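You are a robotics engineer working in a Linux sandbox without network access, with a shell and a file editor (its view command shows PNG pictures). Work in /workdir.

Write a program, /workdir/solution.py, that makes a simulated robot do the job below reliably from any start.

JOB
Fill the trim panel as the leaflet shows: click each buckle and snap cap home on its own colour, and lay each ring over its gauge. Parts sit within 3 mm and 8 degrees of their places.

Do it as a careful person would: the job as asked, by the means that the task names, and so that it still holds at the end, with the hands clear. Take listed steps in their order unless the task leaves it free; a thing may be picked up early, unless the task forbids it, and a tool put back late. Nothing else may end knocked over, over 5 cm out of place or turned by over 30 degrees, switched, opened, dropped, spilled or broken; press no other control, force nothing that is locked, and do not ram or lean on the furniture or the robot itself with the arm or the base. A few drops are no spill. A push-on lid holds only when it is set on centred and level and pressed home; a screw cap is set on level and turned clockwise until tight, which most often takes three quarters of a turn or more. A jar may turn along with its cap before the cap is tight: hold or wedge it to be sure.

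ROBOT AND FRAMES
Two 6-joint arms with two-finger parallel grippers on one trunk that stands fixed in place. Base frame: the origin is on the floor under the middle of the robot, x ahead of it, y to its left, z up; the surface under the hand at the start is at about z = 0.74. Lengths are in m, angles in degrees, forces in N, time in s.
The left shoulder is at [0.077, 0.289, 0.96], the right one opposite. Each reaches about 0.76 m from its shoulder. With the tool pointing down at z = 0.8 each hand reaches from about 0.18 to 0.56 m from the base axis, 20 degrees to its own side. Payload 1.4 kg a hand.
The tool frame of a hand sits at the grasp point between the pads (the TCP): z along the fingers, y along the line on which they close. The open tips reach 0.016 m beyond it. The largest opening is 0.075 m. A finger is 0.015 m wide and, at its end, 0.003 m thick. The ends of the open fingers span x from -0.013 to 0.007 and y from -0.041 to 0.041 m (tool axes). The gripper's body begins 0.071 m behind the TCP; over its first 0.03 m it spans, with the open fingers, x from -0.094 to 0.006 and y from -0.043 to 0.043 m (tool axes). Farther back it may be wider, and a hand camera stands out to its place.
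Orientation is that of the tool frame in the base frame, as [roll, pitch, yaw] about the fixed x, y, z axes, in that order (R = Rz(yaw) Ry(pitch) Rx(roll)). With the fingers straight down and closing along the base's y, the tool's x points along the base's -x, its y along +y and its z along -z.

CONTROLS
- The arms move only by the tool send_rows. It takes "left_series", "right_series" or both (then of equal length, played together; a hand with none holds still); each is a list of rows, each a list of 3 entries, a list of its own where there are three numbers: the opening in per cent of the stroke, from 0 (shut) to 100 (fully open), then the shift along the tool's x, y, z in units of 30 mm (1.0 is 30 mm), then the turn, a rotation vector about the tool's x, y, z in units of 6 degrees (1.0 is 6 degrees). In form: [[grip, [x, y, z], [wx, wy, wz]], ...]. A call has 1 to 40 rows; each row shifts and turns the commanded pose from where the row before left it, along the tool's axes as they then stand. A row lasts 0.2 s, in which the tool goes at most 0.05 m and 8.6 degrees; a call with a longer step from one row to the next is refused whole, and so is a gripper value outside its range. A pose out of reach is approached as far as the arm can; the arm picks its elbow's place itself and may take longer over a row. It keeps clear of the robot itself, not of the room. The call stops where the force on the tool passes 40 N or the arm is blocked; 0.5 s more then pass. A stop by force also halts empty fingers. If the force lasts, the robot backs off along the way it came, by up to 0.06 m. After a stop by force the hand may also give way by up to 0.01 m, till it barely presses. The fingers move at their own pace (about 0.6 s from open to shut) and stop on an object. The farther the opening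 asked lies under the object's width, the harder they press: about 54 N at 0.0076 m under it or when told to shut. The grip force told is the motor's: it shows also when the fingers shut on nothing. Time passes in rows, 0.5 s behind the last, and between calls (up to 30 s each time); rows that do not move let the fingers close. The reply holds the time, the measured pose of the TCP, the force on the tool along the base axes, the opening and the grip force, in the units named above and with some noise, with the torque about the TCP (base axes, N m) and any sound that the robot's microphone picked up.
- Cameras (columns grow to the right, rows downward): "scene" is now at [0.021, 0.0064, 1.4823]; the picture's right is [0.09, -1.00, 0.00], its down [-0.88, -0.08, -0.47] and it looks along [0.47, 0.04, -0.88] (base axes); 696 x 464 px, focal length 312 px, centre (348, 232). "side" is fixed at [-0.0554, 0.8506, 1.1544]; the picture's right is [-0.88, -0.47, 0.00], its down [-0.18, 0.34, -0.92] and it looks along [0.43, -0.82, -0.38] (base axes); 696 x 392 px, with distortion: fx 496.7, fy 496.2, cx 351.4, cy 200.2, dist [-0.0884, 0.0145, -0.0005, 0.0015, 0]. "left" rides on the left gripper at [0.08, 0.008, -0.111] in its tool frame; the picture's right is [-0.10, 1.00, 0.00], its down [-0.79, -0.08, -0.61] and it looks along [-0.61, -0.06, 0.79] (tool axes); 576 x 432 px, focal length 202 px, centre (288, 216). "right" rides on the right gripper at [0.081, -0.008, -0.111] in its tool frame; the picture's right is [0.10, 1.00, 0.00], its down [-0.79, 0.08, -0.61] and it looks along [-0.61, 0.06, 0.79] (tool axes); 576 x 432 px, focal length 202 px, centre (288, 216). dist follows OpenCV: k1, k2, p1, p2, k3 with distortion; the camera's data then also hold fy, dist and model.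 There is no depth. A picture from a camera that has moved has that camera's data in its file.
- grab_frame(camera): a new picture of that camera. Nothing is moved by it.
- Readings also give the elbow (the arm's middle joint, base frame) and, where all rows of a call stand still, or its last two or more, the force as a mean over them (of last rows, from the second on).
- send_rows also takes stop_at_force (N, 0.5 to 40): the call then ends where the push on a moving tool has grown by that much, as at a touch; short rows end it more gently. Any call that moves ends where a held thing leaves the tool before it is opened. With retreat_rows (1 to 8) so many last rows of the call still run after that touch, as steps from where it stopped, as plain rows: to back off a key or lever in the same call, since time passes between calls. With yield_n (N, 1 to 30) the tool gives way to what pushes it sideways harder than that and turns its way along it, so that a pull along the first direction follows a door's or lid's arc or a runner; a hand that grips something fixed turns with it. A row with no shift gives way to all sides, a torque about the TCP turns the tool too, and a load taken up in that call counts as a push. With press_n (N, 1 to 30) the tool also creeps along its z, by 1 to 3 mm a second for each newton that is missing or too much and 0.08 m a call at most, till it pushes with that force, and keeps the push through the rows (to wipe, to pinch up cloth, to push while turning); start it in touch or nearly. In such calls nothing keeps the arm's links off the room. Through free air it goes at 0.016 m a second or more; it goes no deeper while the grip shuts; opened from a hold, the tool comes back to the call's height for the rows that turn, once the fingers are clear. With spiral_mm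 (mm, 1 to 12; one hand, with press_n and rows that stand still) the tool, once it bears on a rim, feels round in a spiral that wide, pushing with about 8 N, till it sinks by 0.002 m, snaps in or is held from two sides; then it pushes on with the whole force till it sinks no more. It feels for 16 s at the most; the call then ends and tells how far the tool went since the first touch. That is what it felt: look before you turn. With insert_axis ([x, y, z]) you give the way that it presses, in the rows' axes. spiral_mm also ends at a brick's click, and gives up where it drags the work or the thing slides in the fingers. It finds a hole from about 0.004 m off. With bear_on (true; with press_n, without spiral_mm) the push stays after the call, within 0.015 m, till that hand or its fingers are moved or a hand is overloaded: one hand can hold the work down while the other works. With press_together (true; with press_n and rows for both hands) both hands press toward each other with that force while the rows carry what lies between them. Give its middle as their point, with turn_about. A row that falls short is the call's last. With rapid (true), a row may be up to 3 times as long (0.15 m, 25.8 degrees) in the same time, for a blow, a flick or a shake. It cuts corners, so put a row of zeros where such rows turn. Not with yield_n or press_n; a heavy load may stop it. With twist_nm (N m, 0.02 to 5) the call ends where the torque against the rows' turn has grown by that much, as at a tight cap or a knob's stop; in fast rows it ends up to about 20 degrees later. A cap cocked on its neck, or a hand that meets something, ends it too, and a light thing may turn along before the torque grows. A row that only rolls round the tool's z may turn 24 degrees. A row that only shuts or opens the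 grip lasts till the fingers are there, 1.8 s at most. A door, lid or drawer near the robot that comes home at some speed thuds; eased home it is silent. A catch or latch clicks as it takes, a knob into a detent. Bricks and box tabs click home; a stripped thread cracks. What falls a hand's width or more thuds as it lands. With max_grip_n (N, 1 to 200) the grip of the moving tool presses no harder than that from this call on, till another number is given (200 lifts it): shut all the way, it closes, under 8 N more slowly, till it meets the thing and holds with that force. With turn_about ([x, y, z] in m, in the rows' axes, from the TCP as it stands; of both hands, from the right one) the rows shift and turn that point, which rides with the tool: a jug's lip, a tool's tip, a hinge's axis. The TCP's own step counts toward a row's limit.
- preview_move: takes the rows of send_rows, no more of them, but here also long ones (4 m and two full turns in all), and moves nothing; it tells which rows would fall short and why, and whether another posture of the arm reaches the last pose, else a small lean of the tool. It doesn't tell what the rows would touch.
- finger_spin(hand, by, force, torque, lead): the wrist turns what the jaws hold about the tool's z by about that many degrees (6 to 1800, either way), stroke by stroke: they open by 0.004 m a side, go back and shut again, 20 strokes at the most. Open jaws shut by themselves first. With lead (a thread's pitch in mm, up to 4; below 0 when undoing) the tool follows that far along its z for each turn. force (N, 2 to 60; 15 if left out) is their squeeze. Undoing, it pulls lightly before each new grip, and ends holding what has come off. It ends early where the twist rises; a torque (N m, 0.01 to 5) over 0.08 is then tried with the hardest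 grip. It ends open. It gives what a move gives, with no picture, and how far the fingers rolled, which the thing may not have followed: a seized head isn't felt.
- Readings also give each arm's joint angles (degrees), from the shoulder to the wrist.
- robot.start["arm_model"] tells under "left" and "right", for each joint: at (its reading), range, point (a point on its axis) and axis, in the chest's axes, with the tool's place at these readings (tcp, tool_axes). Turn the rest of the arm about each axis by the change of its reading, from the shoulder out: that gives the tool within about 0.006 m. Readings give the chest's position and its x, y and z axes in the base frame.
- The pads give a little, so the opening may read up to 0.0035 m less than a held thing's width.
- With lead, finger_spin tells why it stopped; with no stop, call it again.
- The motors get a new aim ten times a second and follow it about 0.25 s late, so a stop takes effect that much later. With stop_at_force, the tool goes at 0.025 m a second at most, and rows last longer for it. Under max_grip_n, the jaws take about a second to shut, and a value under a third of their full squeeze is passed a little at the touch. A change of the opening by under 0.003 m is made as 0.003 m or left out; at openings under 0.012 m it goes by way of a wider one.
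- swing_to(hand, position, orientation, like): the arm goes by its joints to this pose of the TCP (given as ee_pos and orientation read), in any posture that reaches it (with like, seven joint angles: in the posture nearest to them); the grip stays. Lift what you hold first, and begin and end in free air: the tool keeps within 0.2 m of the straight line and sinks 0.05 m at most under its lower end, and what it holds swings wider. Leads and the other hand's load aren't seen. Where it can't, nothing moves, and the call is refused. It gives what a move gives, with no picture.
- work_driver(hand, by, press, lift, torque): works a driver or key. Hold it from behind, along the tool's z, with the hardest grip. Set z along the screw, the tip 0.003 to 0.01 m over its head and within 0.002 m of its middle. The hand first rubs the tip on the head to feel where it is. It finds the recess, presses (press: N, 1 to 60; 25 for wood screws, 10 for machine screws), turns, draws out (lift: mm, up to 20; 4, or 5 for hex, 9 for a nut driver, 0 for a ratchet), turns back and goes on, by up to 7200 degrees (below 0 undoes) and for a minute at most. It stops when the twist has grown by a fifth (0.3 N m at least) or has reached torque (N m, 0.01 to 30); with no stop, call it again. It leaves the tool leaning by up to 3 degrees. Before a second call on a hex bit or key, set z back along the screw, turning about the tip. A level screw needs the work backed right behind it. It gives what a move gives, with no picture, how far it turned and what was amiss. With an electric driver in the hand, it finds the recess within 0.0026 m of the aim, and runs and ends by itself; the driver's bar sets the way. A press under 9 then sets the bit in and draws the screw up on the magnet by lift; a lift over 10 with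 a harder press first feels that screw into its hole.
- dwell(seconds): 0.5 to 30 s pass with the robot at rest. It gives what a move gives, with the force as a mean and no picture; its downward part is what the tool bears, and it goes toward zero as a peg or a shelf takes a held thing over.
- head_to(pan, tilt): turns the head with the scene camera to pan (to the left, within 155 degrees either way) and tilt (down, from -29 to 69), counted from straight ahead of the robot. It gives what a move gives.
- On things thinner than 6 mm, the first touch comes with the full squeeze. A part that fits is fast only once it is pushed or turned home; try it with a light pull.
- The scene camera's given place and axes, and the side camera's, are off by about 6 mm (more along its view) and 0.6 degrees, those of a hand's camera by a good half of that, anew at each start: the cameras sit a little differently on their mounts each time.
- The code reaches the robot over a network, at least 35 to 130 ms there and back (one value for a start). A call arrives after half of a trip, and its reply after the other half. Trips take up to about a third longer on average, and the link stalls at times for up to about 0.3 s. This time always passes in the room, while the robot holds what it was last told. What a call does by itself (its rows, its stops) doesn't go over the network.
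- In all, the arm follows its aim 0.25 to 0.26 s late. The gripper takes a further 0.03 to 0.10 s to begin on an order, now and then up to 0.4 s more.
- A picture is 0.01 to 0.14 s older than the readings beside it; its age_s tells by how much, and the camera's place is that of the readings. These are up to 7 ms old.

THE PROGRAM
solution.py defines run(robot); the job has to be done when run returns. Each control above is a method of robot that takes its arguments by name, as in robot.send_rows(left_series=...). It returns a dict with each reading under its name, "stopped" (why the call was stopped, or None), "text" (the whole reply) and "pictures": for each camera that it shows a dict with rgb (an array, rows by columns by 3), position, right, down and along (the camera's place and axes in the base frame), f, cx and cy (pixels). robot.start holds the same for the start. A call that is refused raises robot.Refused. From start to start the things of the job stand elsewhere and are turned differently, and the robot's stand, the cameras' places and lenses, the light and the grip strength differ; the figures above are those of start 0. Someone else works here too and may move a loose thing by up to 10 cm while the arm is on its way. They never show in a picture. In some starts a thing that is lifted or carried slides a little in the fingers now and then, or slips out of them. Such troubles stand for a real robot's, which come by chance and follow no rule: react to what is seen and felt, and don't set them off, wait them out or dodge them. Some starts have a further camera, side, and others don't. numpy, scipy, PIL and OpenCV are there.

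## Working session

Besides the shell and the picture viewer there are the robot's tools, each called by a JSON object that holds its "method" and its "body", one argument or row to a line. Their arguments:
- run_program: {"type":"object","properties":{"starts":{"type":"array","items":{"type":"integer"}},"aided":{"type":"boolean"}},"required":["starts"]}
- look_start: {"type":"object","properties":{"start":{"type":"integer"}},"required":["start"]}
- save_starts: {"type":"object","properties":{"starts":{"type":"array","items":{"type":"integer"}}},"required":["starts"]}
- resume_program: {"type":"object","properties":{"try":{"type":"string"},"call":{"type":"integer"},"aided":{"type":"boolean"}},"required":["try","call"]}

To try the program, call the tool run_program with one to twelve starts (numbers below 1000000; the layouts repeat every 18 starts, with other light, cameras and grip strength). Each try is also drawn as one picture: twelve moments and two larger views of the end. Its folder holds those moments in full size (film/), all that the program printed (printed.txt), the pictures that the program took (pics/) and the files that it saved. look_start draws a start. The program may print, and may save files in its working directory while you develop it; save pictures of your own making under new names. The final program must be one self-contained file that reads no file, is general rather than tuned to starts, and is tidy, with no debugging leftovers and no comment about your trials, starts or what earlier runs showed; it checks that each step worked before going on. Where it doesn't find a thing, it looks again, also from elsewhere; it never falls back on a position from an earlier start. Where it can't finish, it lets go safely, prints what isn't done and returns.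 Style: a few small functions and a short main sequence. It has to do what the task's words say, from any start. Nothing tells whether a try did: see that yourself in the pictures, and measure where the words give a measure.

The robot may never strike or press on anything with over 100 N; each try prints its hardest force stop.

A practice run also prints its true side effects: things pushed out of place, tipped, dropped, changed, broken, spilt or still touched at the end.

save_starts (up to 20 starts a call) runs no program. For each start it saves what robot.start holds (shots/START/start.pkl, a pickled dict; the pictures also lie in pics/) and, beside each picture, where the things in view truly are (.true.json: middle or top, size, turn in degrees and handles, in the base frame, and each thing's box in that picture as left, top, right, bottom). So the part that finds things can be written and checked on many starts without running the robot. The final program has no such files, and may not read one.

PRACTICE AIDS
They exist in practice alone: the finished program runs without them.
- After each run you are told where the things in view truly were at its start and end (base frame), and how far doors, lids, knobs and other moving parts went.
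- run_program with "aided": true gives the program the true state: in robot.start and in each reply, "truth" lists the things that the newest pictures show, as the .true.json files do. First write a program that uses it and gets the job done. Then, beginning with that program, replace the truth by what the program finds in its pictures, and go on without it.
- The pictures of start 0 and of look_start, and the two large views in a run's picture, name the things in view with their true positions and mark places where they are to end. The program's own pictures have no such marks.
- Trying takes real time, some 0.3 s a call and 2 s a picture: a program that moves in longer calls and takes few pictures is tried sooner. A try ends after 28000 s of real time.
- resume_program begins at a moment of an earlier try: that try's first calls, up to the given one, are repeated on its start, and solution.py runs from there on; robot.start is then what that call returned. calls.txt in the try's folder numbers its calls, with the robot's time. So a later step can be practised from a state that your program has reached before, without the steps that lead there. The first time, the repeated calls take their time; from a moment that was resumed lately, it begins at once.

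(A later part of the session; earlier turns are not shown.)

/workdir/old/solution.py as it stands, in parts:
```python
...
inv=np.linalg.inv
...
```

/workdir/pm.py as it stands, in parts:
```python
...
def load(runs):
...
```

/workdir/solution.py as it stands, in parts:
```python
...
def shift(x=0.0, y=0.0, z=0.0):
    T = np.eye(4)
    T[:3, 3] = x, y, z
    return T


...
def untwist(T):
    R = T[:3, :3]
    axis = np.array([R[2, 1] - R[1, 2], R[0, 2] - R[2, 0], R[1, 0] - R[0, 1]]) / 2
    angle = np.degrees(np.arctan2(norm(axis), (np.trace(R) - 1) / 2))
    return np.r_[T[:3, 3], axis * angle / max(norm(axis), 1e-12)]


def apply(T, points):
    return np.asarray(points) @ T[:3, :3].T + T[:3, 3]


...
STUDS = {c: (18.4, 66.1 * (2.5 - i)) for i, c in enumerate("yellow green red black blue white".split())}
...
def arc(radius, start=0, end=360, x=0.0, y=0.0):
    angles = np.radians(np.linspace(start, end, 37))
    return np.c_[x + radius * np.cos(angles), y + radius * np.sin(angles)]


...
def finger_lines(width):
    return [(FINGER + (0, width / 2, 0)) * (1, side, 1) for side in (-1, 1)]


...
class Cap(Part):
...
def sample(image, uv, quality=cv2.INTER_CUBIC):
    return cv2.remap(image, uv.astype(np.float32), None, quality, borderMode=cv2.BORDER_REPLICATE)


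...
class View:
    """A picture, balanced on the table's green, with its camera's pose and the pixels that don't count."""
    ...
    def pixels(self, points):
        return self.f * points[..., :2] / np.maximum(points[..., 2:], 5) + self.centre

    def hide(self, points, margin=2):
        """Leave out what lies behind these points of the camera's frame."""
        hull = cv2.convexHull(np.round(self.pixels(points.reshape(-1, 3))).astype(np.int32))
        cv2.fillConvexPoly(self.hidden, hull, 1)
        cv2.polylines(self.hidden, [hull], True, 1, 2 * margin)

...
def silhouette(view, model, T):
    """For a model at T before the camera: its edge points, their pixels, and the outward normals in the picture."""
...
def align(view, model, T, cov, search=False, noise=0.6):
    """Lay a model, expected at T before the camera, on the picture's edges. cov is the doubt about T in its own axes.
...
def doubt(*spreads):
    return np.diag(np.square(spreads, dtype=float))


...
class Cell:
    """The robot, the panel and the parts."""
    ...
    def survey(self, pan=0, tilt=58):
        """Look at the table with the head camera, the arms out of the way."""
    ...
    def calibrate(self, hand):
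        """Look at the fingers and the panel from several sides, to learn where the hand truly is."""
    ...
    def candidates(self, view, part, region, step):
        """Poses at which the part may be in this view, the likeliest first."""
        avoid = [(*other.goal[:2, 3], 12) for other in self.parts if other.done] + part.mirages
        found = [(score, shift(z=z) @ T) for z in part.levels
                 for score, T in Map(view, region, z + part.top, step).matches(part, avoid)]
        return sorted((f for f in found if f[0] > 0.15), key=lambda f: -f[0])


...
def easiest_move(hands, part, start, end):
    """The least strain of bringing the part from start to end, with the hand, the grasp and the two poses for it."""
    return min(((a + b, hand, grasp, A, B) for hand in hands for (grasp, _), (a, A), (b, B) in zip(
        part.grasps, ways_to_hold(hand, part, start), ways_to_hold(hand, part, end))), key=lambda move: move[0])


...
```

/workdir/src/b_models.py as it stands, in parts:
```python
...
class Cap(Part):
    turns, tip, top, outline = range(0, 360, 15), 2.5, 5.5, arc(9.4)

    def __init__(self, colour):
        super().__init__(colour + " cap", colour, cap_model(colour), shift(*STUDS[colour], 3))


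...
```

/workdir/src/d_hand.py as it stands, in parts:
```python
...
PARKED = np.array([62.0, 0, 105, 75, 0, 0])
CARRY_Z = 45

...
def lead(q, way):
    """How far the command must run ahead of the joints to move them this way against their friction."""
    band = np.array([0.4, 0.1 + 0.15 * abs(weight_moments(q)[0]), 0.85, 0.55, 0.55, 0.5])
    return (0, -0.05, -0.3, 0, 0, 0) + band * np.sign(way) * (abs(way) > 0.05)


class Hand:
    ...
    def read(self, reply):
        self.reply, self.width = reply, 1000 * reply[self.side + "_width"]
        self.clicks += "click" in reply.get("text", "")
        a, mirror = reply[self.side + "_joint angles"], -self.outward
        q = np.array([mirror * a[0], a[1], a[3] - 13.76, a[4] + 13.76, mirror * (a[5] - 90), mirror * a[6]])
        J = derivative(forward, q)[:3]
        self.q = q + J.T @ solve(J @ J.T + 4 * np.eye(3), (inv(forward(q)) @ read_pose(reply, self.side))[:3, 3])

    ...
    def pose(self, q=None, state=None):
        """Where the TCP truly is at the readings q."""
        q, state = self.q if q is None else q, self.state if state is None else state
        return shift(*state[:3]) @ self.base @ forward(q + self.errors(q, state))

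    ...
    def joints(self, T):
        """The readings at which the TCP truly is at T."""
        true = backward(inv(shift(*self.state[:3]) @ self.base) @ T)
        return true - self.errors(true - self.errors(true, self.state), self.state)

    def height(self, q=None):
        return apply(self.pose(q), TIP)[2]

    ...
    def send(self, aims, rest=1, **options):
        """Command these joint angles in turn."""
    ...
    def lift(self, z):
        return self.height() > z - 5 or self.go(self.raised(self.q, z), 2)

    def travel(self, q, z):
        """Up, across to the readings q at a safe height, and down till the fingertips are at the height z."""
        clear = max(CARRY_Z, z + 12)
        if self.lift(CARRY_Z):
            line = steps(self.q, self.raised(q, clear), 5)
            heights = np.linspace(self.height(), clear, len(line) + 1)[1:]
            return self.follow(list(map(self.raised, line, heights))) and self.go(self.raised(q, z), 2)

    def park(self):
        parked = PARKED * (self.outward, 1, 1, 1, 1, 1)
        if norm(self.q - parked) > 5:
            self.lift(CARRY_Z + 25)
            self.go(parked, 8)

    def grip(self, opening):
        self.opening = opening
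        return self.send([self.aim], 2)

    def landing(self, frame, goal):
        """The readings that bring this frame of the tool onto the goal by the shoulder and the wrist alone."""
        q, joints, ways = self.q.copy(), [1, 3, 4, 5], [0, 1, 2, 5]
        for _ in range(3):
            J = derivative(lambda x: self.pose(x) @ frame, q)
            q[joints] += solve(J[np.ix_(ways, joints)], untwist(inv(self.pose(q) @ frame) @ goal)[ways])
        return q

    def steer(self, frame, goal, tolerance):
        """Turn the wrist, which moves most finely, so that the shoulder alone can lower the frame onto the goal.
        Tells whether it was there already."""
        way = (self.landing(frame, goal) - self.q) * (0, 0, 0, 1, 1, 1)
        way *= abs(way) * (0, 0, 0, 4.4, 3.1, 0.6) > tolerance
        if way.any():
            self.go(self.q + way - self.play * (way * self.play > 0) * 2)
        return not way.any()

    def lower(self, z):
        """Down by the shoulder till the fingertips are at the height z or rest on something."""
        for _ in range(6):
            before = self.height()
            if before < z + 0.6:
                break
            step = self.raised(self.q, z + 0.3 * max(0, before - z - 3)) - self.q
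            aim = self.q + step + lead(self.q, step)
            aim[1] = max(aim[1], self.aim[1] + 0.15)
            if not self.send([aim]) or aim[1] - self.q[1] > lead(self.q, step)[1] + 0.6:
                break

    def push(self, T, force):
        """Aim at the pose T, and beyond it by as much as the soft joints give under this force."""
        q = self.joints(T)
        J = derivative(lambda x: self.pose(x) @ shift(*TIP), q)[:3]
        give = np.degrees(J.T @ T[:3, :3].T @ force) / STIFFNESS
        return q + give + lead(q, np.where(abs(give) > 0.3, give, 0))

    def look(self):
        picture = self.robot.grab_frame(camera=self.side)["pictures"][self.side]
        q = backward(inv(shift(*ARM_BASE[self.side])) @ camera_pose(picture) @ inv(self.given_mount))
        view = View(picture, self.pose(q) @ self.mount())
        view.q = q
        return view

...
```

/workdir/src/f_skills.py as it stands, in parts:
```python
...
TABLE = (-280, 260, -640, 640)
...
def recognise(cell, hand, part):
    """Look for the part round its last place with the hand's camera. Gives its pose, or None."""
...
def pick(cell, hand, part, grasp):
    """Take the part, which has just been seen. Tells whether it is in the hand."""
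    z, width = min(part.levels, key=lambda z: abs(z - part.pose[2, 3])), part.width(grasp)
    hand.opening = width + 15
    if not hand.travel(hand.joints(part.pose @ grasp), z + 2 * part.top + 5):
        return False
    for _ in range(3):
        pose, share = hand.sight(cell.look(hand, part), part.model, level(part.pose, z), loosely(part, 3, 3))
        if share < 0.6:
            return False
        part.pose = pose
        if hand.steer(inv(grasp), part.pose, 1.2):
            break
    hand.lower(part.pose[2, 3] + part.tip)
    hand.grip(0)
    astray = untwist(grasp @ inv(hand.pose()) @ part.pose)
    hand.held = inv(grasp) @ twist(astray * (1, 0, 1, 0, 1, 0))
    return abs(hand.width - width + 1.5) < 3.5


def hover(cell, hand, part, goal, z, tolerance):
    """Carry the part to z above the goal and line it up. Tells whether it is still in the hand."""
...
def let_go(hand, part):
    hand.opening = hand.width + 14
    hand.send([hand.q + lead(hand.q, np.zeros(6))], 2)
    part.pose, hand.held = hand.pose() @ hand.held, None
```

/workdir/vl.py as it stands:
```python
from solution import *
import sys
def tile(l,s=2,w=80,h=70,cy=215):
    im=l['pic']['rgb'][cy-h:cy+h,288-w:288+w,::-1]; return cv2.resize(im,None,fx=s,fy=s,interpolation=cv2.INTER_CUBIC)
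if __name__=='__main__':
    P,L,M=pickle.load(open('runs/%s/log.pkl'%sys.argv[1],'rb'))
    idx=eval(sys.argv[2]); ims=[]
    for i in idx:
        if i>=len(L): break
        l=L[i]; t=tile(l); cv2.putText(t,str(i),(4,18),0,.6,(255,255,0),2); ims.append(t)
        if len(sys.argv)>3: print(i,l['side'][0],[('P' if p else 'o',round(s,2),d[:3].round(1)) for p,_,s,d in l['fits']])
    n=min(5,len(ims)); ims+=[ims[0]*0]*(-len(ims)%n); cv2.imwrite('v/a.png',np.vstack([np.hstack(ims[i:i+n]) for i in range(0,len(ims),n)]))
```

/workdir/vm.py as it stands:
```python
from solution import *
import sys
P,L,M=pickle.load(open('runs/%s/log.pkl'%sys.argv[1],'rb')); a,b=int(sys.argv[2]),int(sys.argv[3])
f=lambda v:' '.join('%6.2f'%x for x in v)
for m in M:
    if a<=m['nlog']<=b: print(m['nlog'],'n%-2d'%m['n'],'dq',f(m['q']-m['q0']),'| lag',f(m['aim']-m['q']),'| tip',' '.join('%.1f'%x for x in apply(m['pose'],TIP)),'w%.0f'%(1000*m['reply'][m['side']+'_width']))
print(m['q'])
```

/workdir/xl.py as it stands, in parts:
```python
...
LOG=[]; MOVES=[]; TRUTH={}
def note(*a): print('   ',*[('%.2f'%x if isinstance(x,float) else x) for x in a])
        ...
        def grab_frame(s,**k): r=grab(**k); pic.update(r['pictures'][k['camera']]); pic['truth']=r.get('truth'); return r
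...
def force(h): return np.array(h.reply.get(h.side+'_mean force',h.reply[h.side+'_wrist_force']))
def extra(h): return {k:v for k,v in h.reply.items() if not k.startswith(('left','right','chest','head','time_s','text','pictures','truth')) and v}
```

{"method": "run_program", "body": {
  "starts": [0,1],
  "aided": true
}}

```text
start 0: the program ran to its end; ended at 261 s after 217 calls; force stops 0; side effects: none; picture: runs/018_start0/film.png
truly, at the start (base frame, m): round ring middle [0.421, -0.311, 0.757], turned -83.0 degrees; d-shaped ring middle [0.328, -0.234, 0.757], turned -83.0 degrees; square ring middle [0.492, -0.214, 0.757], turned -83.0 degrees; triangle ring middle [0.343, -0.321, 0.757], turned -83.0 degrees; oval ring middle [0.41, -0.224, 0.757], turned -83.0 degrees; buckle tongue middle [0.41, 0.45, 0.746], turned -113.0 degrees; buckle tongue middle [0.313, 0.313, 0.746], turned -83.0 degrees; buckle tongue middle [0.557, 0.334, 0.746], turned -100.0 degrees; buckle tongue middle [0.479, 0.321, 0.746], turned -66.0 degrees; buckle tongue middle [0.317, 0.404, 0.746], turned -71.0 degrees; buckle tongue middle [0.39, 0.312, 0.746], turned -82.0 degrees; snap cap middle [0.276, 0.076, 0.745], turned -66.0 degrees; snap cap middle [0.281, -0.132, 0.745], turned 90.0 degrees; snap cap middle [0.425, -0.396, 0.745], turned 27.0 degrees; snap cap middle [0.283, 0.128, 0.745], turned 146.0 degrees; snap cap middle [0.314, 0.016, 0.745], turned 164.0 degrees
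truly, at the end (base frame, m): round ring middle [0.421, -0.311, 0.757], turned -83.0 degrees; d-shaped ring middle [0.328, -0.234, 0.757], turned -83.0 degrees; square ring middle [0.492, -0.214, 0.757], turned -83.0 degrees; triangle ring middle [0.343, -0.321, 0.757], turned -83.0 degrees; oval ring middle [0.41, -0.224, 0.757], turned -83.0 degrees; buckle tongue middle [0.41, 0.45, 0.746], turned -113.0 degrees; buckle tongue middle [0.313, 0.313, 0.746], turned -83.0 degrees; buckle tongue middle [0.557, 0.334, 0.746], turned -100.0 degrees; buckle tongue middle [0.479, 0.321, 0.746], turned -66.0 degrees; buckle tongue middle [0.317, 0.404, 0.746], turned -71.0 degrees; buckle tongue middle [0.39, 0.312, 0.746], turned -82.0 degrees; snap cap middle [0.276, 0.076, 0.745], turned -66.0 degrees; snap cap middle [0.281, -0.132, 0.745], turned 90.0 degrees; snap cap middle [0.425, -0.396, 0.745], turned 27.0 degrees; snap cap middle [0.283, 0.128, 0.745], turned 146.0 degrees; snap cap middle [0.314, 0.016, 0.745], turned 164.0 degrees
pose 330 200 -19.75 13.98 114.46 40.25 -4.03 -19.35
pose 450 100 -29.08 33.51 86.79 37.53 -11.85 -26.75
pose 610 150 -16.09 48.22 68.32 21.62 -4.07 -4.54

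start 1: the program ran to its end; ended at 263 s after 217 calls; force stops 0; side effects: none; picture: runs/018_start1/film.png
truly, at the start (base frame, m): round ring middle [0.561, -0.463, 0.757], turned -81.0 degrees; d-shaped ring middle [0.465, -0.389, 0.757], turned -81.0 degrees; square ring middle [0.629, -0.363, 0.757], turned -81.0 degrees; triangle ring middle [0.483, -0.475, 0.757], turned -81.0 degrees; oval ring middle [0.547, -0.376, 0.757], turned -81.0 degrees; buckle tongue middle [0.497, 0.284, 0.746], turned -79.0 degrees; buckle tongue middle [0.41, 0.157, 0.746], turned -104.0 degrees; buckle tongue middle [0.689, 0.185, 0.746], turned -113.0 degrees; buckle tongue middle [0.69, 0.27, 0.746], turned -117.0 degrees; buckle tongue middle [0.405, 0.27, 0.746], turned -57.0 degrees; buckle tongue middle [0.492, 0.161, 0.746], turned -70.0 degrees; snap cap middle [0.37, 0.017, 0.745], turned 36.0 degrees; snap cap middle [0.468, 0.414, 0.745], turned 123.0 degrees; snap cap middle [0.381, -0.548, 0.745], turned -143.0 degrees; snap cap middle [0.334, 0.236, 0.745], turned 174.0 degrees; snap cap middle [0.703, -0.005, 0.745], turned -117.0 degrees
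truly, at the end (base frame, m): round ring middle [0.561, -0.463, 0.757], turned -81.0 degrees; d-shaped ring middle [0.465, -0.389, 0.757], turned -81.0 degrees; square ring middle [0.629, -0.363, 0.757], turned -81.0 degrees; triangle ring middle [0.483, -0.475, 0.757], turned -81.0 degrees; oval ring middle [0.547, -0.376, 0.757], turned -81.0 degrees; buckle tongue middle [0.497, 0.284, 0.746], turned -79.0 degrees; buckle tongue middle [0.368, 0.07, 0.746], turned -102.0 degrees; buckle tongue middle [0.689, 0.185, 0.746], turned -113.0 degrees; buckle tongue middle [0.69, 0.27, 0.746], turned -117.0 degrees; buckle tongue middle [0.405, 0.27, 0.746], turned -57.0 degrees; buckle tongue middle [0.492, 0.161, 0.746], turned -70.0 degrees; snap cap middle [0.37, 0.017, 0.745], turned 36.0 degrees; snap cap middle [0.468, 0.414, 0.745], turned 123.0 degrees; snap cap middle [0.381, -0.548, 0.745], turned -143.0 degrees; snap cap middle [0.334, 0.236, 0.745], turned 174.0 degrees; snap cap middle [0.703, -0.005, 0.745], turned -117.0 degrees
pose 330 200 -19.75 13.98 114.46 40.25 -4.03 -19.35
pose 450 100 -29.08 33.51 86.79 37.53 -11.85 -26.75
pose 610 150 -16.09 48.22 68.32 21.62 -4.07 -4.54
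```

```bash
cd /workdir; cat > t.py <<'EOF'
import pickle,numpy as np,glob,cv2
im=np.full((600,1500,3),255,np.uint8)
for r,p in enumerate(sorted(glob.glob('runs/018_*/pulse.pkl'))):
    D=pickle.load(open(p,'rb'))
    for k,(q,A,d) in enumerate(D):
        for j in range(5):
            cv2.circle(im,(int(150+300*j+A[j]*38),int(150+300*r-d[j]*110)),2,[(255,0,0),(0,160,0),(0,0,255)][k//70],-1)
    for j in range(5):
        cv2.line(im,(300*j,150+300*r),(300*j+300,150+300*r),(0,0,0))
        for a in range(-3,4): cv2.line(im,(150+300*j+38*a,145+300*r),(150+300*j+38*a,155+300*r),(0,0,0))
        for a in (-1,-.5,.5,1): cv2.line(im,(145+300*j,int(150+300*r-110*a)),(155+300*j,int(150+300*r-110*a)),(0,0,0))
cv2.imwrite('v/a.png',im)
EOF
python t.py
```

```text
(no output)
```

View /workdir/v/a.png

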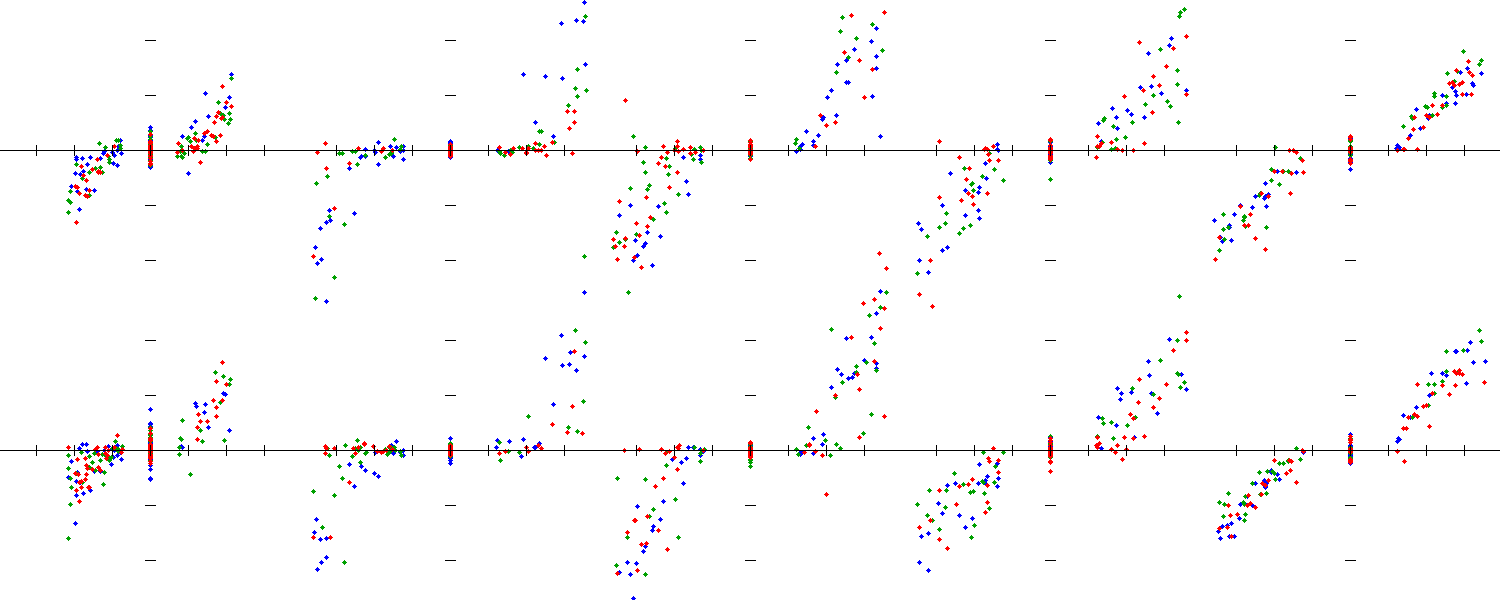

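```bash
cd /workdir; python - <<'EOF'
s=open('src/d_hand.py').read()
a=s.index('    def steer('); b=s.index('    def lower(')
s=s[:a]+'''    def relax(self):
        """Aim at where the joints are, so that their friction holds them there."""
        return self.send([self.q + lead(self.q, np.zeros(6))])

    def steer(self, frame, goal, tolerance):
        """Turn the wrist so that the shoulder alone can lower the frame onto the goal. Its joints stick, so it is
        jogged by short pulses. Tells whether it was there already."""
        for count in range(9):
            way = (self.landing(frame, goal) - self.q) * WRIST_JOINTS
            way *= abs(way) * (0, 0, 0, 4.4, 3.1, 0.6) > tolerance
            if not way.any():
                break
            rest = np.where(WRIST_JOINTS, self.q, self.aim) if count else self.q + lead(self.q, np.zeros(6))
            self.send([rest + np.sign(way) * (1.1 + 0.05 * count) + np.clip(2.6 * way, -3.3, 3.3), rest + way])
        return count == 0

'''+s[b:]
s=s.replace('CARRY_Z = 45','WRIST_JOINTS = np.array([0, 0, 0, 1, 1, 1])\nCARRY_Z = 45')
open('src/d_hand.py','w').write(s)
s=open('src/f_skills.py').read()
s=s.replace('''    hand.lower(part.pose[2, 3] + part.tip)
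    hand.grip(0)
''','''    hand.lower(part.pose[2, 3] + part.tip)
    note('low', untwist(inv(part.pose) @ hand.pose() @ inv(grasp)), hand.height())
    hand.steer(inv(grasp), part.pose, 1.0)
    note('low', untwist(inv(part.pose) @ hand.pose() @ inv(grasp)), hand.height()); hand.look()
    hand.grip(0)
    note('shut', untwist(inv(part.pose) @ hand.pose() @ inv(grasp)), hand.height(), hand.width); hand.look()
''').replace("if hand.steer(inv(grasp), part.pose, 1.2)","if hand.steer(inv(grasp), part.pose, 1.0)")
open('src/f_skills.py','w').write(s)
s=open('src/b_models.py').read()
s=s.replace("range(0, 360, 15), 2.5, 5.5","range(0, 360, 15), 1.5, 5.5")
open('src/b_models.py','w').write(s)
EOF
cat > x6.py <<'EOF'
def fetch(cell,part,goal=None):
    for _ in range(3):
        part.pose=cell.candidates(cell.scene,part,TABLE,2)[0][1]
        c,hand,grasp,A,B=easiest_move(cell.hands,part,part.pose,part.goal); print(part.name,hand.side,'cost %.1f'%c,'tilt %.0f'%np.degrees(np.arccos(-grasp[2,2])),'pic',len(LOG))
        cell.park(hand); hand.opening=60
        hand.travel(hand.joints(A@grasp),55); part.pose=recognise(cell,hand,part)
        if part.pose is not None:
            c,hand,grasp,part.pose,B=easiest_move([hand],part,part.pose,part.goal)
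            ok=pick(cell,hand,part,grasp); note('picked',ok,hand.width)
            if ok: return hand,B
        hand.held=None; hand.grip(50); cell.survey()
    return None,None
def tru(hand,cell,part):
    t=[x for x in hand.robot.grab_frame(camera=hand.side)['truth']]
    P=cell.panel@part.goal; t=min(t,key=lambda x:norm(1000*np.array(x.get('middle',x.get('top')))[:2]-P[:2,3])); note('TRUTH',{k:v for k,v in t.items() if k!='box'})
def run(robot):
    cell=Cell(robot); cell.survey()
    try:
        for h in cell.hands: cell.calibrate(h)
        for part in [cell.parts[i] for i in (6,7,10)]:
            hand,B=fetch(cell,part)
            if hand is None: continue
            start=B@shift(z=3); hand.clicks=0
            hover(cell,hand,part,start,7,0.4); hand.lower(hand.height(hand.landing(hand.held,B)))
            note('down',untwist(inv(B)@hand.pose()@hand.held),force(hand)); cell.look(hand,part)
            for f in [3,6,10,14,18,22,26]:
                ok=hand.send([hand.push(B@inv(hand.held),(0,0,-f))],2)
                note(f,untwist(inv(B)@hand.pose()@hand.held),force(hand),hand.width,extra(hand),hand.clicks)
                if not ok or hand.clicks: print(hand.reply['text']); break
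            cell.look(hand,part); hand.send([hand.push(B@inv(hand.held),(0,0,0))],2); let_go(hand,part); hand.lift(35); cell.look(hand,part); tru(hand,cell,part); part.done=True
        for part in cell.parts[1:3]:
            hand,B=fetch(cell,part); start=B@shift(x=-34); hand.clicks=0
            if hand is None: continue
            hover(cell,hand,part,start,6,0.6); hand.lower(hand.height(hand.landing(hand.held,start@shift(z=-1.5))))
            note('down',untwist(inv(B)@hand.pose()@hand.held),force(hand)); cell.look(hand,part)
            for x,f in [(-28,1),(-22,1),(-14,1),(-8,1),(-4,2),(0,3),(0,6),(0,9),(0,12),(0,15),(0,18)]:
                ok=hand.send([hand.push(B@shift(x=x)@inv(hand.held),(f,0,-2))],2)
                note(x,f,untwist(inv(B)@hand.pose()@hand.held),force(hand),hand.width,extra(hand),hand.clicks)
                if not ok or hand.clicks: print(hand.reply['text']); break
            cell.look(hand,part); hand.send([hand.push(B@inv(hand.held),(0,0,0))],2); let_go(hand,part); hand.lift(35); cell.look(hand,part); tru(hand,cell,part); part.done=True
        cell.park()
    finally: pickle.dump((cell.panel,LOG,MOVES),open('log.pkl','wb'))
EOF
cat src/*.py xl.py x6.py > solution.py
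```

```text
(no output)
```

{"method": "run_program", "body": {
  "starts": [0],
  "aided": true
}}

```text
start 0: the program crashed; ended at 98 s after 60 calls; force stops 0; side effects: none; picture: runs/019_start0/film.png
truly, at the start (base frame, m): round ring middle [0.421, -0.311, 0.757], turned -83.0 degrees; d-shaped ring middle [0.328, -0.234, 0.757], turned -83.0 degrees; square ring middle [0.492, -0.214, 0.757], turned -83.0 degrees; triangle ring middle [0.343, -0.321, 0.757], turned -83.0 degrees; oval ring middle [0.41, -0.224, 0.757], turned -83.0 degrees; buckle tongue middle [0.41, 0.45, 0.746], turned -113.0 degrees; buckle tongue middle [0.313, 0.313, 0.746], turned -83.0 degrees; buckle tongue middle [0.557, 0.334, 0.746], turned -100.0 degrees; buckle tongue middle [0.479, 0.321, 0.746], turned -66.0 degrees; buckle tongue middle [0.317, 0.404, 0.746], turned -71.0 degrees; buckle tongue middle [0.39, 0.312, 0.746], turned -82.0 degrees; snap cap middle [0.276, 0.076, 0.745], turned -66.0 degrees; snap cap middle [0.281, -0.132, 0.745], turned 90.0 degrees; snap cap middle [0.425, -0.396, 0.745], turned 27.0 degrees; snap cap middle [0.283, 0.128, 0.745], turned 146.0 degrees; snap cap middle [0.314, 0.016, 0.745], turned 164.0 degrees
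truly, at the end (base frame, m): round ring middle [0.421, -0.311, 0.757], turned -83.0 degrees; d-shaped ring middle [0.328, -0.234, 0.757], turned -83.0 degrees; square ring middle [0.492, -0.214, 0.757], turned -83.0 degrees; triangle ring middle [0.343, -0.321, 0.757], turned -83.0 degrees; oval ring middle [0.41, -0.224, 0.757], turned -83.0 degrees; buckle tongue middle [0.41, 0.45, 0.746], turned -113.0 degrees; buckle tongue middle [0.313, 0.313, 0.746], turned -83.0 degrees; buckle tongue middle [0.557, 0.334, 0.746], turned -100.0 degrees; buckle tongue middle [0.479, 0.321, 0.746], turned -66.0 degrees; buckle tongue middle [0.317, 0.404, 0.746], turned -71.0 degrees; buckle tongue middle [0.39, 0.312, 0.746], turned -82.0 degrees; snap cap middle [0.479, 0.212, 0.755], turned -37.0 degrees; snap cap middle [0.281, -0.132, 0.745], turned 90.0 degrees; snap cap middle [0.425, -0.396, 0.745], turned 27.0 degrees; snap cap middle [0.283, 0.128, 0.745], turned 146.0 degrees; snap cap middle [0.314, 0.016, 0.745], turned 164.0 degrees
yellow cap left cost 0.1 tilt 8 pic 8
    low [-0.23 -0.15 -0.66  0.19  0.2  -0.09] -2.08
    low [-0.23 -0.15 -0.66  0.19  0.2  -0.09] -2.08
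    shut [-0.21 -0.32 -0.57  0.22  0.19 -0.14] -2.00 18.50
    picked True 18.50
    held 0.79 [-0.05  2.73  0.    0.03 -0.42  0.42]
    held 0.93 [-0.17 -1.51 -0.   -1.23 -0.29  0.19]
    held 0.93 [-0.34 -0.16 -0.01 -0.92 -0.29  0.25]
    down [ 2.06  0.19  8.2  -0.87 -0.99  0.27] [-4.6  0.9  4.9]
    3 [ 2.44 -0.08  7.85 -0.8  -1.01  0.19] [-3.44  0.65  9.25] 18.50 {} 0
    6 [ 2.83 -0.1   5.4  -0.8  -1.03  0.18] [-4.5   0.66 12.4 ] 18.50 {} 0
    10 [ 3.59 -0.48  4.11 -0.7  -1.15  0.09] [-1.67  0.64 15.27] 18.30 {} 0
    14 [ 4.34 -0.3   3.48 -0.68 -1.31  0.1 ] [-0.23 -0.12 18.53] 18.50 {} 0
    18 [ 5.64 -0.27  2.59 -0.66 -1.57  0.09] [-1.15  0.37 22.49] 18.50 {} 0
    22 [ 7.47 -0.14  0.03 -0.64 -1.91  0.09] [-2.46  0.76 26.05] 18.50 {} 0
    26 [ 6.58 -0.43 -3.86 -0.65 -1.64  0.06] [-1.02  0.45 28.05] 18.50 {} 0
Traceback (most recent call last):
  File "solution.py", line 889, in run
    cell.look(hand,part); hand.send([hand.push(B@inv(hand.held),(0,0,0))],2); let_go(hand,part); hand.lift(35); cell.look(hand,part); tru(hand,cell,part); part.done=True
                                                                                                                                      ~~~^^^^^^^^^^^^^^^^
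  File "solution.py", line 874, in tru
    P=cell.panel@part.goal; t=min(t,key=lambda x:norm(1000*np.array(x.get('middle',x.get('top')))[:2]-P[:2,3])); note('TRUTH',{k:v for k,v in t.items() if k!='box'})
                              ~~~^^^^^^^^^^^^^^^^^^^^^^^^^^^^^^^^^^^^^^^^^^^^^^^^^^^^^^^^^^^^^^^^^^^^^^^^^^^^^^
  File "solution.py", line 874, in <lambda>
    P=cell.panel@part.goal; t=min(t,key=lambda x:norm(1000*np.array(x.get('middle',x.get('top')))[:2]-P[:2,3])); note('TRUTH',{k:v for k,v in t.items() if k!='box'})
                                                           ~~~~~~~~~~~~~~~~~~~~~~~~~~~~~~~~~~~~~~^^^^
IndexError: too many indices for array: array is 0-dimensional, but 1 were indexed
```

```bash
cd /workdir; sed -i 's/^def tile(l,s=2,w=80,h=70,cy=215)/def tile(l,s=int(os.environ.get("S",2)),w=int(os.environ.get("W",80)),h=int(os.environ.get("H",70)),cy=215)/; s/^import sys/import sys,os/' vl.py; S=4 W=38 H=40 python vl.py 019_start0 "range(9,20)" 1; python vm.py 019_start0 14 19
```

```text
9 l [('P', np.float64(0.81), array([0.4, 0.3, 0.4])), ('o', np.float64(1.0), array([-0.,  0.,  0.]))]
10 l []
11 l []
12 l [('P', np.float64(0.93), array([-1. ,  0.3, -1.4]))]
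13 l [('P', np.float64(0.93), array([ 0.3, -0.9,  0.3]))]
14 l [('P', np.float64(0.92), array([ 0.2, -0. ,  0.3]))]
15 l [('P', np.float64(0.9), array([-0.6, -0.4, -0.5]))]
16 l [('P', np.float64(0.32), array([0., 0., 0.]))]
17 l [('P', np.float64(0.94), array([ 0.1, -0.3, -0.1]))]
14 n2  dq   0.16  -0.03  -0.01   0.01  -0.28  -0.00 | lag  -0.16  -0.02  -0.29  -0.01  -0.12   0.00 | tip 18.7 164.4 16.0 w18
14 n2  dq  -0.09  -0.01  -0.00   0.01  -0.21  -0.10 | lag  -0.07  -0.01  -0.29  -0.01   0.01   0.10 | tip 18.9 165.1 16.1 w18
15 n1  dq   0.03   0.53   0.01   0.04   0.09   0.10 | lag  -0.03   2.35  -0.31  -0.04  -0.09  -0.10 | tip 16.7 165.7 12.1 w18
16 n1  dq  -0.14   0.15  -0.02  -0.05  -0.18  -0.00 | lag  -0.24   3.68   0.67  -0.24  -0.77  -0.05 | tip 17.0 165.4 11.8 w18
16 n1  dq  -0.01   0.33   0.03  -0.59   0.00  -0.00 | lag  -0.35   4.18   1.07  -0.42  -0.83  -0.05 | tip 17.4 165.2 9.3 w18
16 n1  dq  -0.10   0.19  -0.01  -0.30  -0.10  -0.00 | lag  -0.24   5.10   1.64  -0.61  -0.70  -0.05 | tip 18.0 164.7 8.0 w18
16 n1  dq   0.02   0.07   0.03  -0.26  -0.01   0.00 | lag  -0.26   6.14   2.18  -0.63  -0.67  -0.05 | tip 18.8 164.7 7.4 w18
16 n1  dq  -0.01   0.12   0.01  -0.40   0.00  -0.00 | lag  -0.25   7.13   2.73  -0.52  -0.64  -0.05 | tip 20.0 164.4 6.5 w18
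16 n1  dq   0.09   0.35   0.02  -0.71   0.10  -0.00 | lag  -0.34   7.88   3.28  -0.10  -0.71  -0.05 | tip 21.8 164.0 3.9 w18
16 n1  dq  -0.13   0.53   0.26  -0.30  -0.09  -0.10 | lag  -0.13   8.46   3.59  -0.09  -0.48   0.05 | tip 20.9 164.0 0.0 w18
17 n1  dq   0.05  -0.82  -0.48  -0.07  -0.02   0.11 | lag  -0.27   0.48  -0.26   2.42  -0.74  -0.16 | tip 25.3 163.5 5.3 w18
17 n1  dq   0.06  -0.03   0.40  -0.03   0.11  -0.10 | lag  -0.06  -0.02  -0.70   0.03  -0.11   0.10 | tip 24.3 164.2 4.8 w33
17 n4  dq   0.14  -4.34  -0.05  -0.03   0.09   0.00 | lag  -0.14  -1.58  -0.25   0.03  -0.09  -0.00 | tip 38.7 161.3 35.5 w33
[-11.19  40.97  76.09  48.63   2.29   2.4 ]
```

View /workdir/v/a.png

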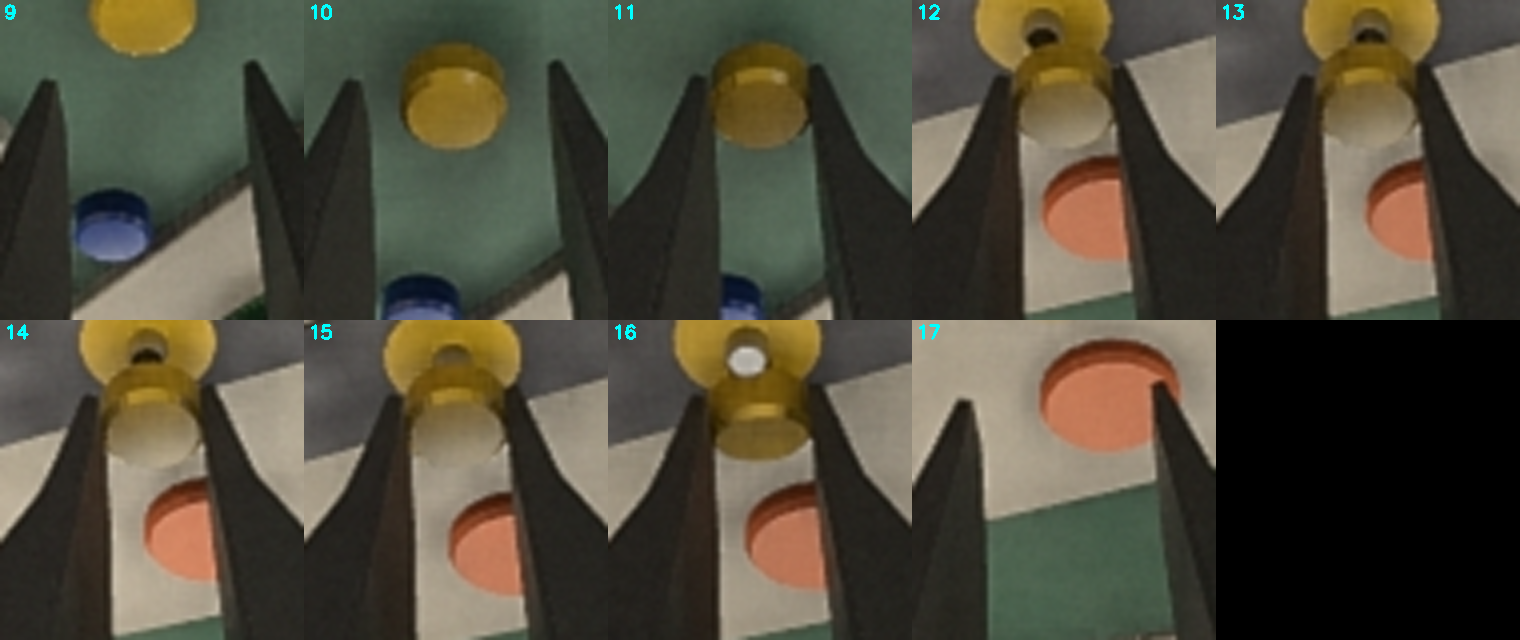

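```bash
cd /workdir; cat > t.py <<'EOF'
from solution import *
P,L,M=pickle.load(open('runs/019_start0/log.pkl','rb'))
P2,L2,M2=pickle.load(open('runs/015_start0/log.pkl','rb'))
tiles=[]
for l in L+L2:
    v=View(l['pic'],l['pose']); 
    if not l['fits'] or max(s for p,_,s,_ in l['fits'] if p or 1)<0.7: continue
    for c,(x,y) in STUDS.items():
        p=apply(inv(v.pose),(x,y,5)); uv=v.pixels(p)
        d=v.pose[:3,3]-(x,y,5); el=np.degrees(np.arcsin(d[2]/norm(d)))
        if 20<uv[0]<556 and 20<uv[1]<200 and p[2]<160 and c in('green','red','blue'):
            # rectify on a vertical plane through the stud facing the camera
            h=d[:2]/norm(d[:2]); r=np.array([-h[1],h[0],0])
            a,b=np.meshgrid(np.arange(-15,15,.1),np.arange(22,-14,-.1))
            pts=np.array((x,y,0))+a[...,None]*r+b[...,None]*np.array([0,0,1])
            im=sample(l['pic']['rgb'],v.pixels(apply(inv(v.pose),pts)))[...,::-1].copy()
            for z in range(0,16,5): cv2.line(im,(0,220-10*z),(30,220-10*z),(0,255,255)); cv2.line(im,(145,220-10*z),(155,220-10*z),(0,0,255))
            cv2.putText(im,'el %.0f d %.0f'%(el,norm(d)),(4,18),0,.6,(255,255,0),2); tiles.append((el+p[2]/4,im))
tiles.sort(key=lambda t:t[0]); T=[t[1] for t in tiles[:10]]; T+=[T[0]*0]*(10-len(T))
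cv2.imwrite('v/a.png',np.vstack([np.hstack(T[:5]),np.hstack(T[5:])]))
EOF
python t.py
```

```text
(no output)
```

View /workdir/v/a.png

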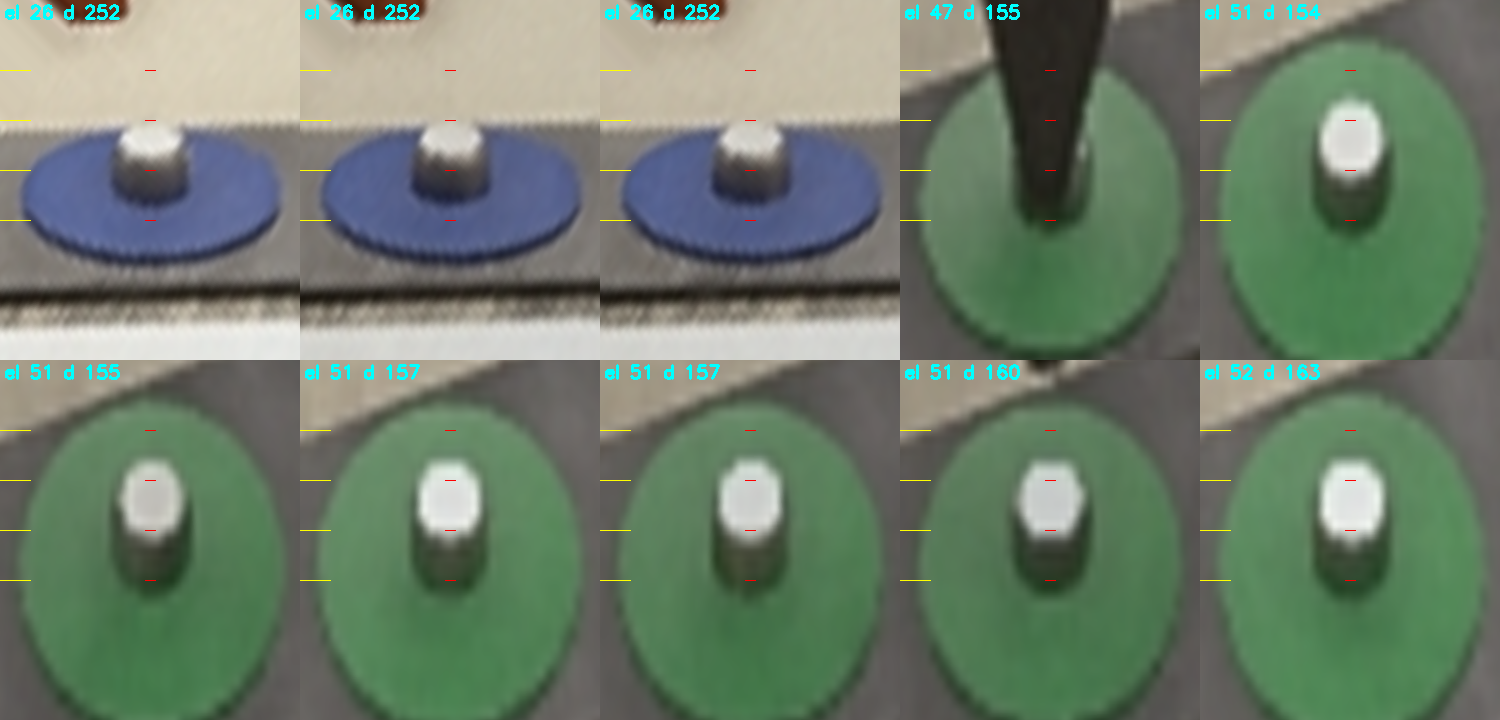

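```bash
cd /workdir; python vm.py 019_start0 9 14 | cut -c1-150; python vm.py 015_start0 10 40 | awk '$5>0.12 || $12>0.5' | cut -c1-150 | head -30
```

```text
9 n1  dq   0.37   1.21  -0.05  -0.17  -0.19   0.30 | lag   0.59   1.14  -0.21  -0.59  -0.42   0.57 | tip -153.3 9.5 45.8 w34
9 n5  dq  -0.12   6.24   0.03   0.07   0.01   0.10 | lag   0.30   1.05  -0.24  -0.11   0.12  -0.03 | tip -167.0 23.6 13.1 w34
10 n1  dq  -0.03   2.28   0.04  -0.01   0.01  -0.10 | lag   0.03   0.97  -0.34   0.01  -0.01   0.10 | tip -172.8 29.8 1.2 w34
10 n1  dq  -0.01   0.67  -0.01   0.01   0.01   0.10 | lag   0.01   0.99  -0.29  -0.01  -0.01  -0.10 | tip -174.5 31.4 -2.1 w34
11 n1  dq  -0.05  -0.02   0.00   0.01  -0.03   0.01 | lag   0.06   1.00  -0.29  -0.02   0.02  -0.11 | tip -174.6 31.3 -2.0 w18
12 n7  dq   0.08  -9.16  -0.09  -0.01   0.01  -0.10 | lag  -0.08  -1.09  -0.21   0.01  -0.01   0.10 | tip -154.2 10.1 44.7 w18
12 n11 dq  34.37  19.97 -32.62  15.79   0.61   4.00 | lag   0.02   1.33  -1.08   0.91   0.68   0.46 | tip 34.4 165.2 46.1 w18
12 n4  dq  -0.28   4.57   0.06   0.27  -0.11  -0.10 | lag  -0.51   1.47  -0.29   0.64   0.24   0.06 | tip 18.9 167.8 14.1 w18
13 n2  dq   0.27  -0.05  -0.02  -0.05   1.31   0.10 | lag  -0.27   0.00  -0.28   0.05  -0.39  -0.10 | tip 19.6 164.4 16.1 w18
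13 n2  dq  -0.11   0.03  -0.03   0.16  -0.04   0.01 | lag  -0.16  -0.02  -0.25  -0.06   0.04  -0.01 | tip 19.0 164.6 16.0 w18
14 n2  dq   0.16  -0.03  -0.01   0.01  -0.28  -0.00 | lag  -0.16  -0.02  -0.29  -0.01  -0.12   0.00 | tip 18.7 164.4 16.0 w18
14 n2  dq  -0.09  -0.01  -0.00   0.01  -0.21  -0.10 | lag  -0.07  -0.01  -0.29  -0.01   0.01   0.10 | tip 18.9 165.1 16.1 w18
[-11.19  40.97  76.09  48.63   2.29   2.4 ]
10 n1  dq  -0.02   3.19   0.03   0.03   0.01  -0.00 | lag   0.02   0.63  -0.33  -0.03  -0.01   0.00 | tip -148.6 260.5 2.2 w49
10 n1  dq   0.09   0.69  -0.02  -0.01   0.01   0.10 | lag  -0.09   0.93  -0.28   0.01  -0.01  -0.10 | tip -151.0 260.5 -0.4 w49
10 n10 dq -31.25  12.22 -16.80   7.99  -3.18 -23.81 | lag  -0.37   0.69  -0.62   0.73  -0.77  -0.93 | tip -99.1 86.0 46.0 w35
10 n5  dq   0.11   5.69   0.51   0.02  -0.00  -0.10 | lag  -0.08   1.78   0.57   0.16  -0.22  -0.83 | tip -116.8 95.4 15.3 w35
15 n1  dq  -0.03   0.53  -0.16   0.02  -0.08  -0.00 | lag   0.03   2.72  -0.14  -0.02   0.08   0.00 | tip -118.8 96.4 11.9 w35
16 n1  dq   0.01   1.18  -1.54   1.57  -0.21  -0.10 | lag   0.39   2.52  -1.02  -1.64  -1.29  -0.78 | tip -117.2 95.6 11.5 w35
16 n1  dq   0.20   1.16  -1.92   2.31   0.20   0.00 | lag   0.82   2.48  -1.08  -3.18  -1.54  -0.26 | tip -116.6 96.5 11.7 w35
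16 n1  dq   0.20   0.71  -1.27   1.52   0.30   0.00 | lag   1.07   2.62  -1.28  -4.10  -1.59   0.19 | tip -116.2 96.4 12.3 w35
16 n1  dq   0.48   0.92  -1.62   1.77   0.81   0.80 | lag   0.99   2.15  -1.78  -6.57  -2.84  -0.31 | tip -115.2 96.4 13.1 w35
16 n1  dq   0.81   0.62  -1.14   0.24   0.30   0.20 | lag   0.98   1.97  -1.93  -7.50  -3.56  -0.04 | tip -108.9 97.3 13.3 w35
16 n1  dq   0.21  -0.02  -0.35  -1.13  -0.80   0.10 | lag   1.09   0.33  -2.40  -9.67  -4.15  -0.15 | tip -101.3 97.1 14.0 w35
16 n1  dq  -0.02  -0.00  -0.01  -0.11  -0.09  -0.00 | lag   1.43  -0.06  -3.22 -13.07  -5.66  -0.16 | tip -100.7 97.0 14.0 w35
16 n1  dq   0.04  -0.01  -0.09  -0.08  -0.12   0.11 | lag   1.71  -0.44  -3.96 -16.29  -6.93  -0.27 | tip -99.4 97.2 14.3 w35
16 n1  dq   0.05   0.03  -0.05  -0.16   0.02   0.19 | lag   1.98  -0.87  -4.74 -19.44  -8.34  -0.47 | tip -98.5 97.2 14.2 w35
16 n1  dq  -0.15  -0.04   0.15   0.61   0.27   0.41 | lag   2.46  -1.22  -5.72 -23.36 -10.00  -0.89 | tip -100.1 98.0 14.6 w35
17 n1  dq  -0.09   0.41   0.00  -1.40  -0.21  -0.10 | lag   0.09  -0.46  -0.30   1.40   0.21   0.10 | tip -99.5 95.2 10.9 w49
18 n12 dq -37.38  25.05 -46.83  14.35   1.29  22.50 | lag  -0.06   1.28  -0.92   1.30   1.59   0.70 | tip -153.1 -204.0 65.9 w60
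18 n1  dq   0.65   1.93  -0.01   0.08   0.22   0.20 | lag   0.09   0.89   0.78   1.22   1.37   0.51 | tip -152.6 -197.5 49.5 w60
19 n3  dq  -0.07   4.31   0.40  -0.01   0.29   0.00 | lag   0.07   1.33   0.65   1.02   1.40   0.12 | tip -161.0 -183.4 11.5 w34
22 n1  dq   0.04   1.28  -0.01  -0.10  -0.21  -0.10 | lag  -0.04   1.47  -0.29   0.10   0.21   0.10 | tip -163.1 -176.0 -0.6 w34
22 n1  dq   0.18   0.18  -0.88   0.63   0.01   0.10 | lag  -0.22   1.29   0.60  -0.52   0.21  -0.00 | tip -161.3 -176.4 0.8 w0
22 n3  dq  -0.29   4.07   0.20  -0.39   0.40   0.00 | lag  -0.53   1.36   0.94   0.41   0.97   0.07 | tip 26.8 100.0 18.2 w0
27 n1  dq  -0.02   1.75   0.01  -0.02  -0.19  -0.00 | lag   0.02   1.28  -0.31   0.02   0.19   0.00 | tip 13.3 101.3 7.8 w0
27 n1  dq   0.01   0.17  -0.03  -0.02  -0.00   0.00 | lag  -0.01   1.55  -0.27   0.02   0.00  -0.00 | tip 13.1 101.5 6.7 w0
28 n1  dq   0.02   0.27   0.06  -0.02  -0.01   0.00 | lag  -0.48   8.01   5.17  -0.39  -0.82   0.05 | tip 8.0 103.5 1.8 w0
30 n15 dq  47.52  19.43   4.32 -56.72  -0.32  -0.80 | lag   0.33   0.32   1.16  -0.44  -0.15   0.35 | tip 6.7 -454.0 66.1 w60
30 n1  dq  -0.33   1.96  -0.01  -0.10  -0.19   0.20 | lag  -0.14   0.33   1.17   0.76  -0.51   0.65 | tip 2.1 -453.2 53.2 w60
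31 n1  dq  -0.64   1.83  -0.03   0.07  -0.53  -0.09 | lag  -0.22   0.32   0.75   0.70  -0.47  -0.72 | tip -3.9 -454.5 40.8 w34
31 n4  dq   0.05   5.10  -0.02   0.16   0.12  -0.01 | lag   0.13   0.23   0.77  -0.01  -0.04  -0.71 | tip -19.4 -450.0 8.2 w34
```

```bash
cd /workdir; cat > t.py <<'EOF'
from solution import *
P,L,M=pickle.load(open('runs/019_start0/log.pkl','rb'))
cap=Cap('yellow'); tiles=[]
print([t for t in L[9]['pic']['truth'] if 'cap' in str(t)][:1])
for i in (9,10,11,12,14,15):
    l=L[i]; v=View(l['pic'],l['pose'])
    for line in finger_lines(l['width']): v.hide(apply(inv(l['mount']),line),1)
    T=inv(l['mount'])@l['held'] if l['held'] is not None else [f for f in L[9]['fits'] if not f[0]][0][1] if i==9 else inv(l['pose'])@L[9]['pose']@[f for f in L[9]['fits'] if not f[0]][0][1]
    pose,told,share=align(v,cap.model,T,doubt(6,3,6,0.3,0.3,0.01),True)
    print(i,'prior',(l['pose']@T)[:3,3],'free',(l['pose']@pose)[:3,3],'in tool',(l['mount']@pose)[:3,3],'%.2f'%share)
    s=10; im=cv2.resize(l['pic']['rgb'][170:220,263:313,::-1],None,fx=s,fy=s,interpolation=cv2.INTER_CUBIC)
    _,uv,_=silhouette(v,cap.model,T)
    for u in uv: cv2.circle(im,tuple(np.round((u+.5-(263,170))*s).astype(int)),2,(0,0,255),-1)
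    for line in finger_lines(l['width']):
        cv2.polylines(im,[np.round((v.pixels(apply(inv(l['mount']),line))+.5-(263,170))*s).astype(np.int32)],False,(255,255,0))
    for r,z in ((13.2,3),(3.9,3),(3.1,8.1)):
        cv2.polylines(im,[np.round((v.pixels(apply(inv(l['pose'])@cap.goal@shift(z=-3),np.insert(arc(r),2,z,axis=1)))+.5-(263,170))*s).astype(np.int32)],False,(255,0,255))
    tiles.append(im)
cv2.imwrite('v/a.png',np.vstack([np.hstack(tiles[:3]),np.hstack(tiles[3:])]))
EOF
python t.py
```

```text
[{'name': 'snap cap', 'centre': [0.276, 0.076, 0.745], 'size': [0.02, 0.02, 0.01], 'yaw': -66.0, 'tilt': 0, 'foot_top_z': [0.74, 0.75]}]
9 prior [-171.29   28.42   -2.94] free [-171.48   28.64   -2.55] in tool [14.39 -0.34 30.21] 1.00
10 prior [-171.29   28.42   -2.94] free [-170.87   27.6    -4.08] in tool [ 0.43 -0.5  19.09] 1.00
11 prior [-171.29   28.42   -2.94] free [-170.35   27.87   -4.14] in tool [ 0.26  0.17 19.27] 1.00
12 prior [ 24.45 166.69  15.01] free [  6.84 170.14  16.45] in tool [18.26 -1.09 13.5 ] 0.62
14 prior [ 22.7  164.23  15.03] free [  6.37 169.86  16.62] in tool [18.07  1.4  13.45] 0.58
15 prior [ 21.18 164.67  11.77] free [ 12.21 165.21   5.89] in tool [10.97 -1.49 22.3 ] 0.57
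```

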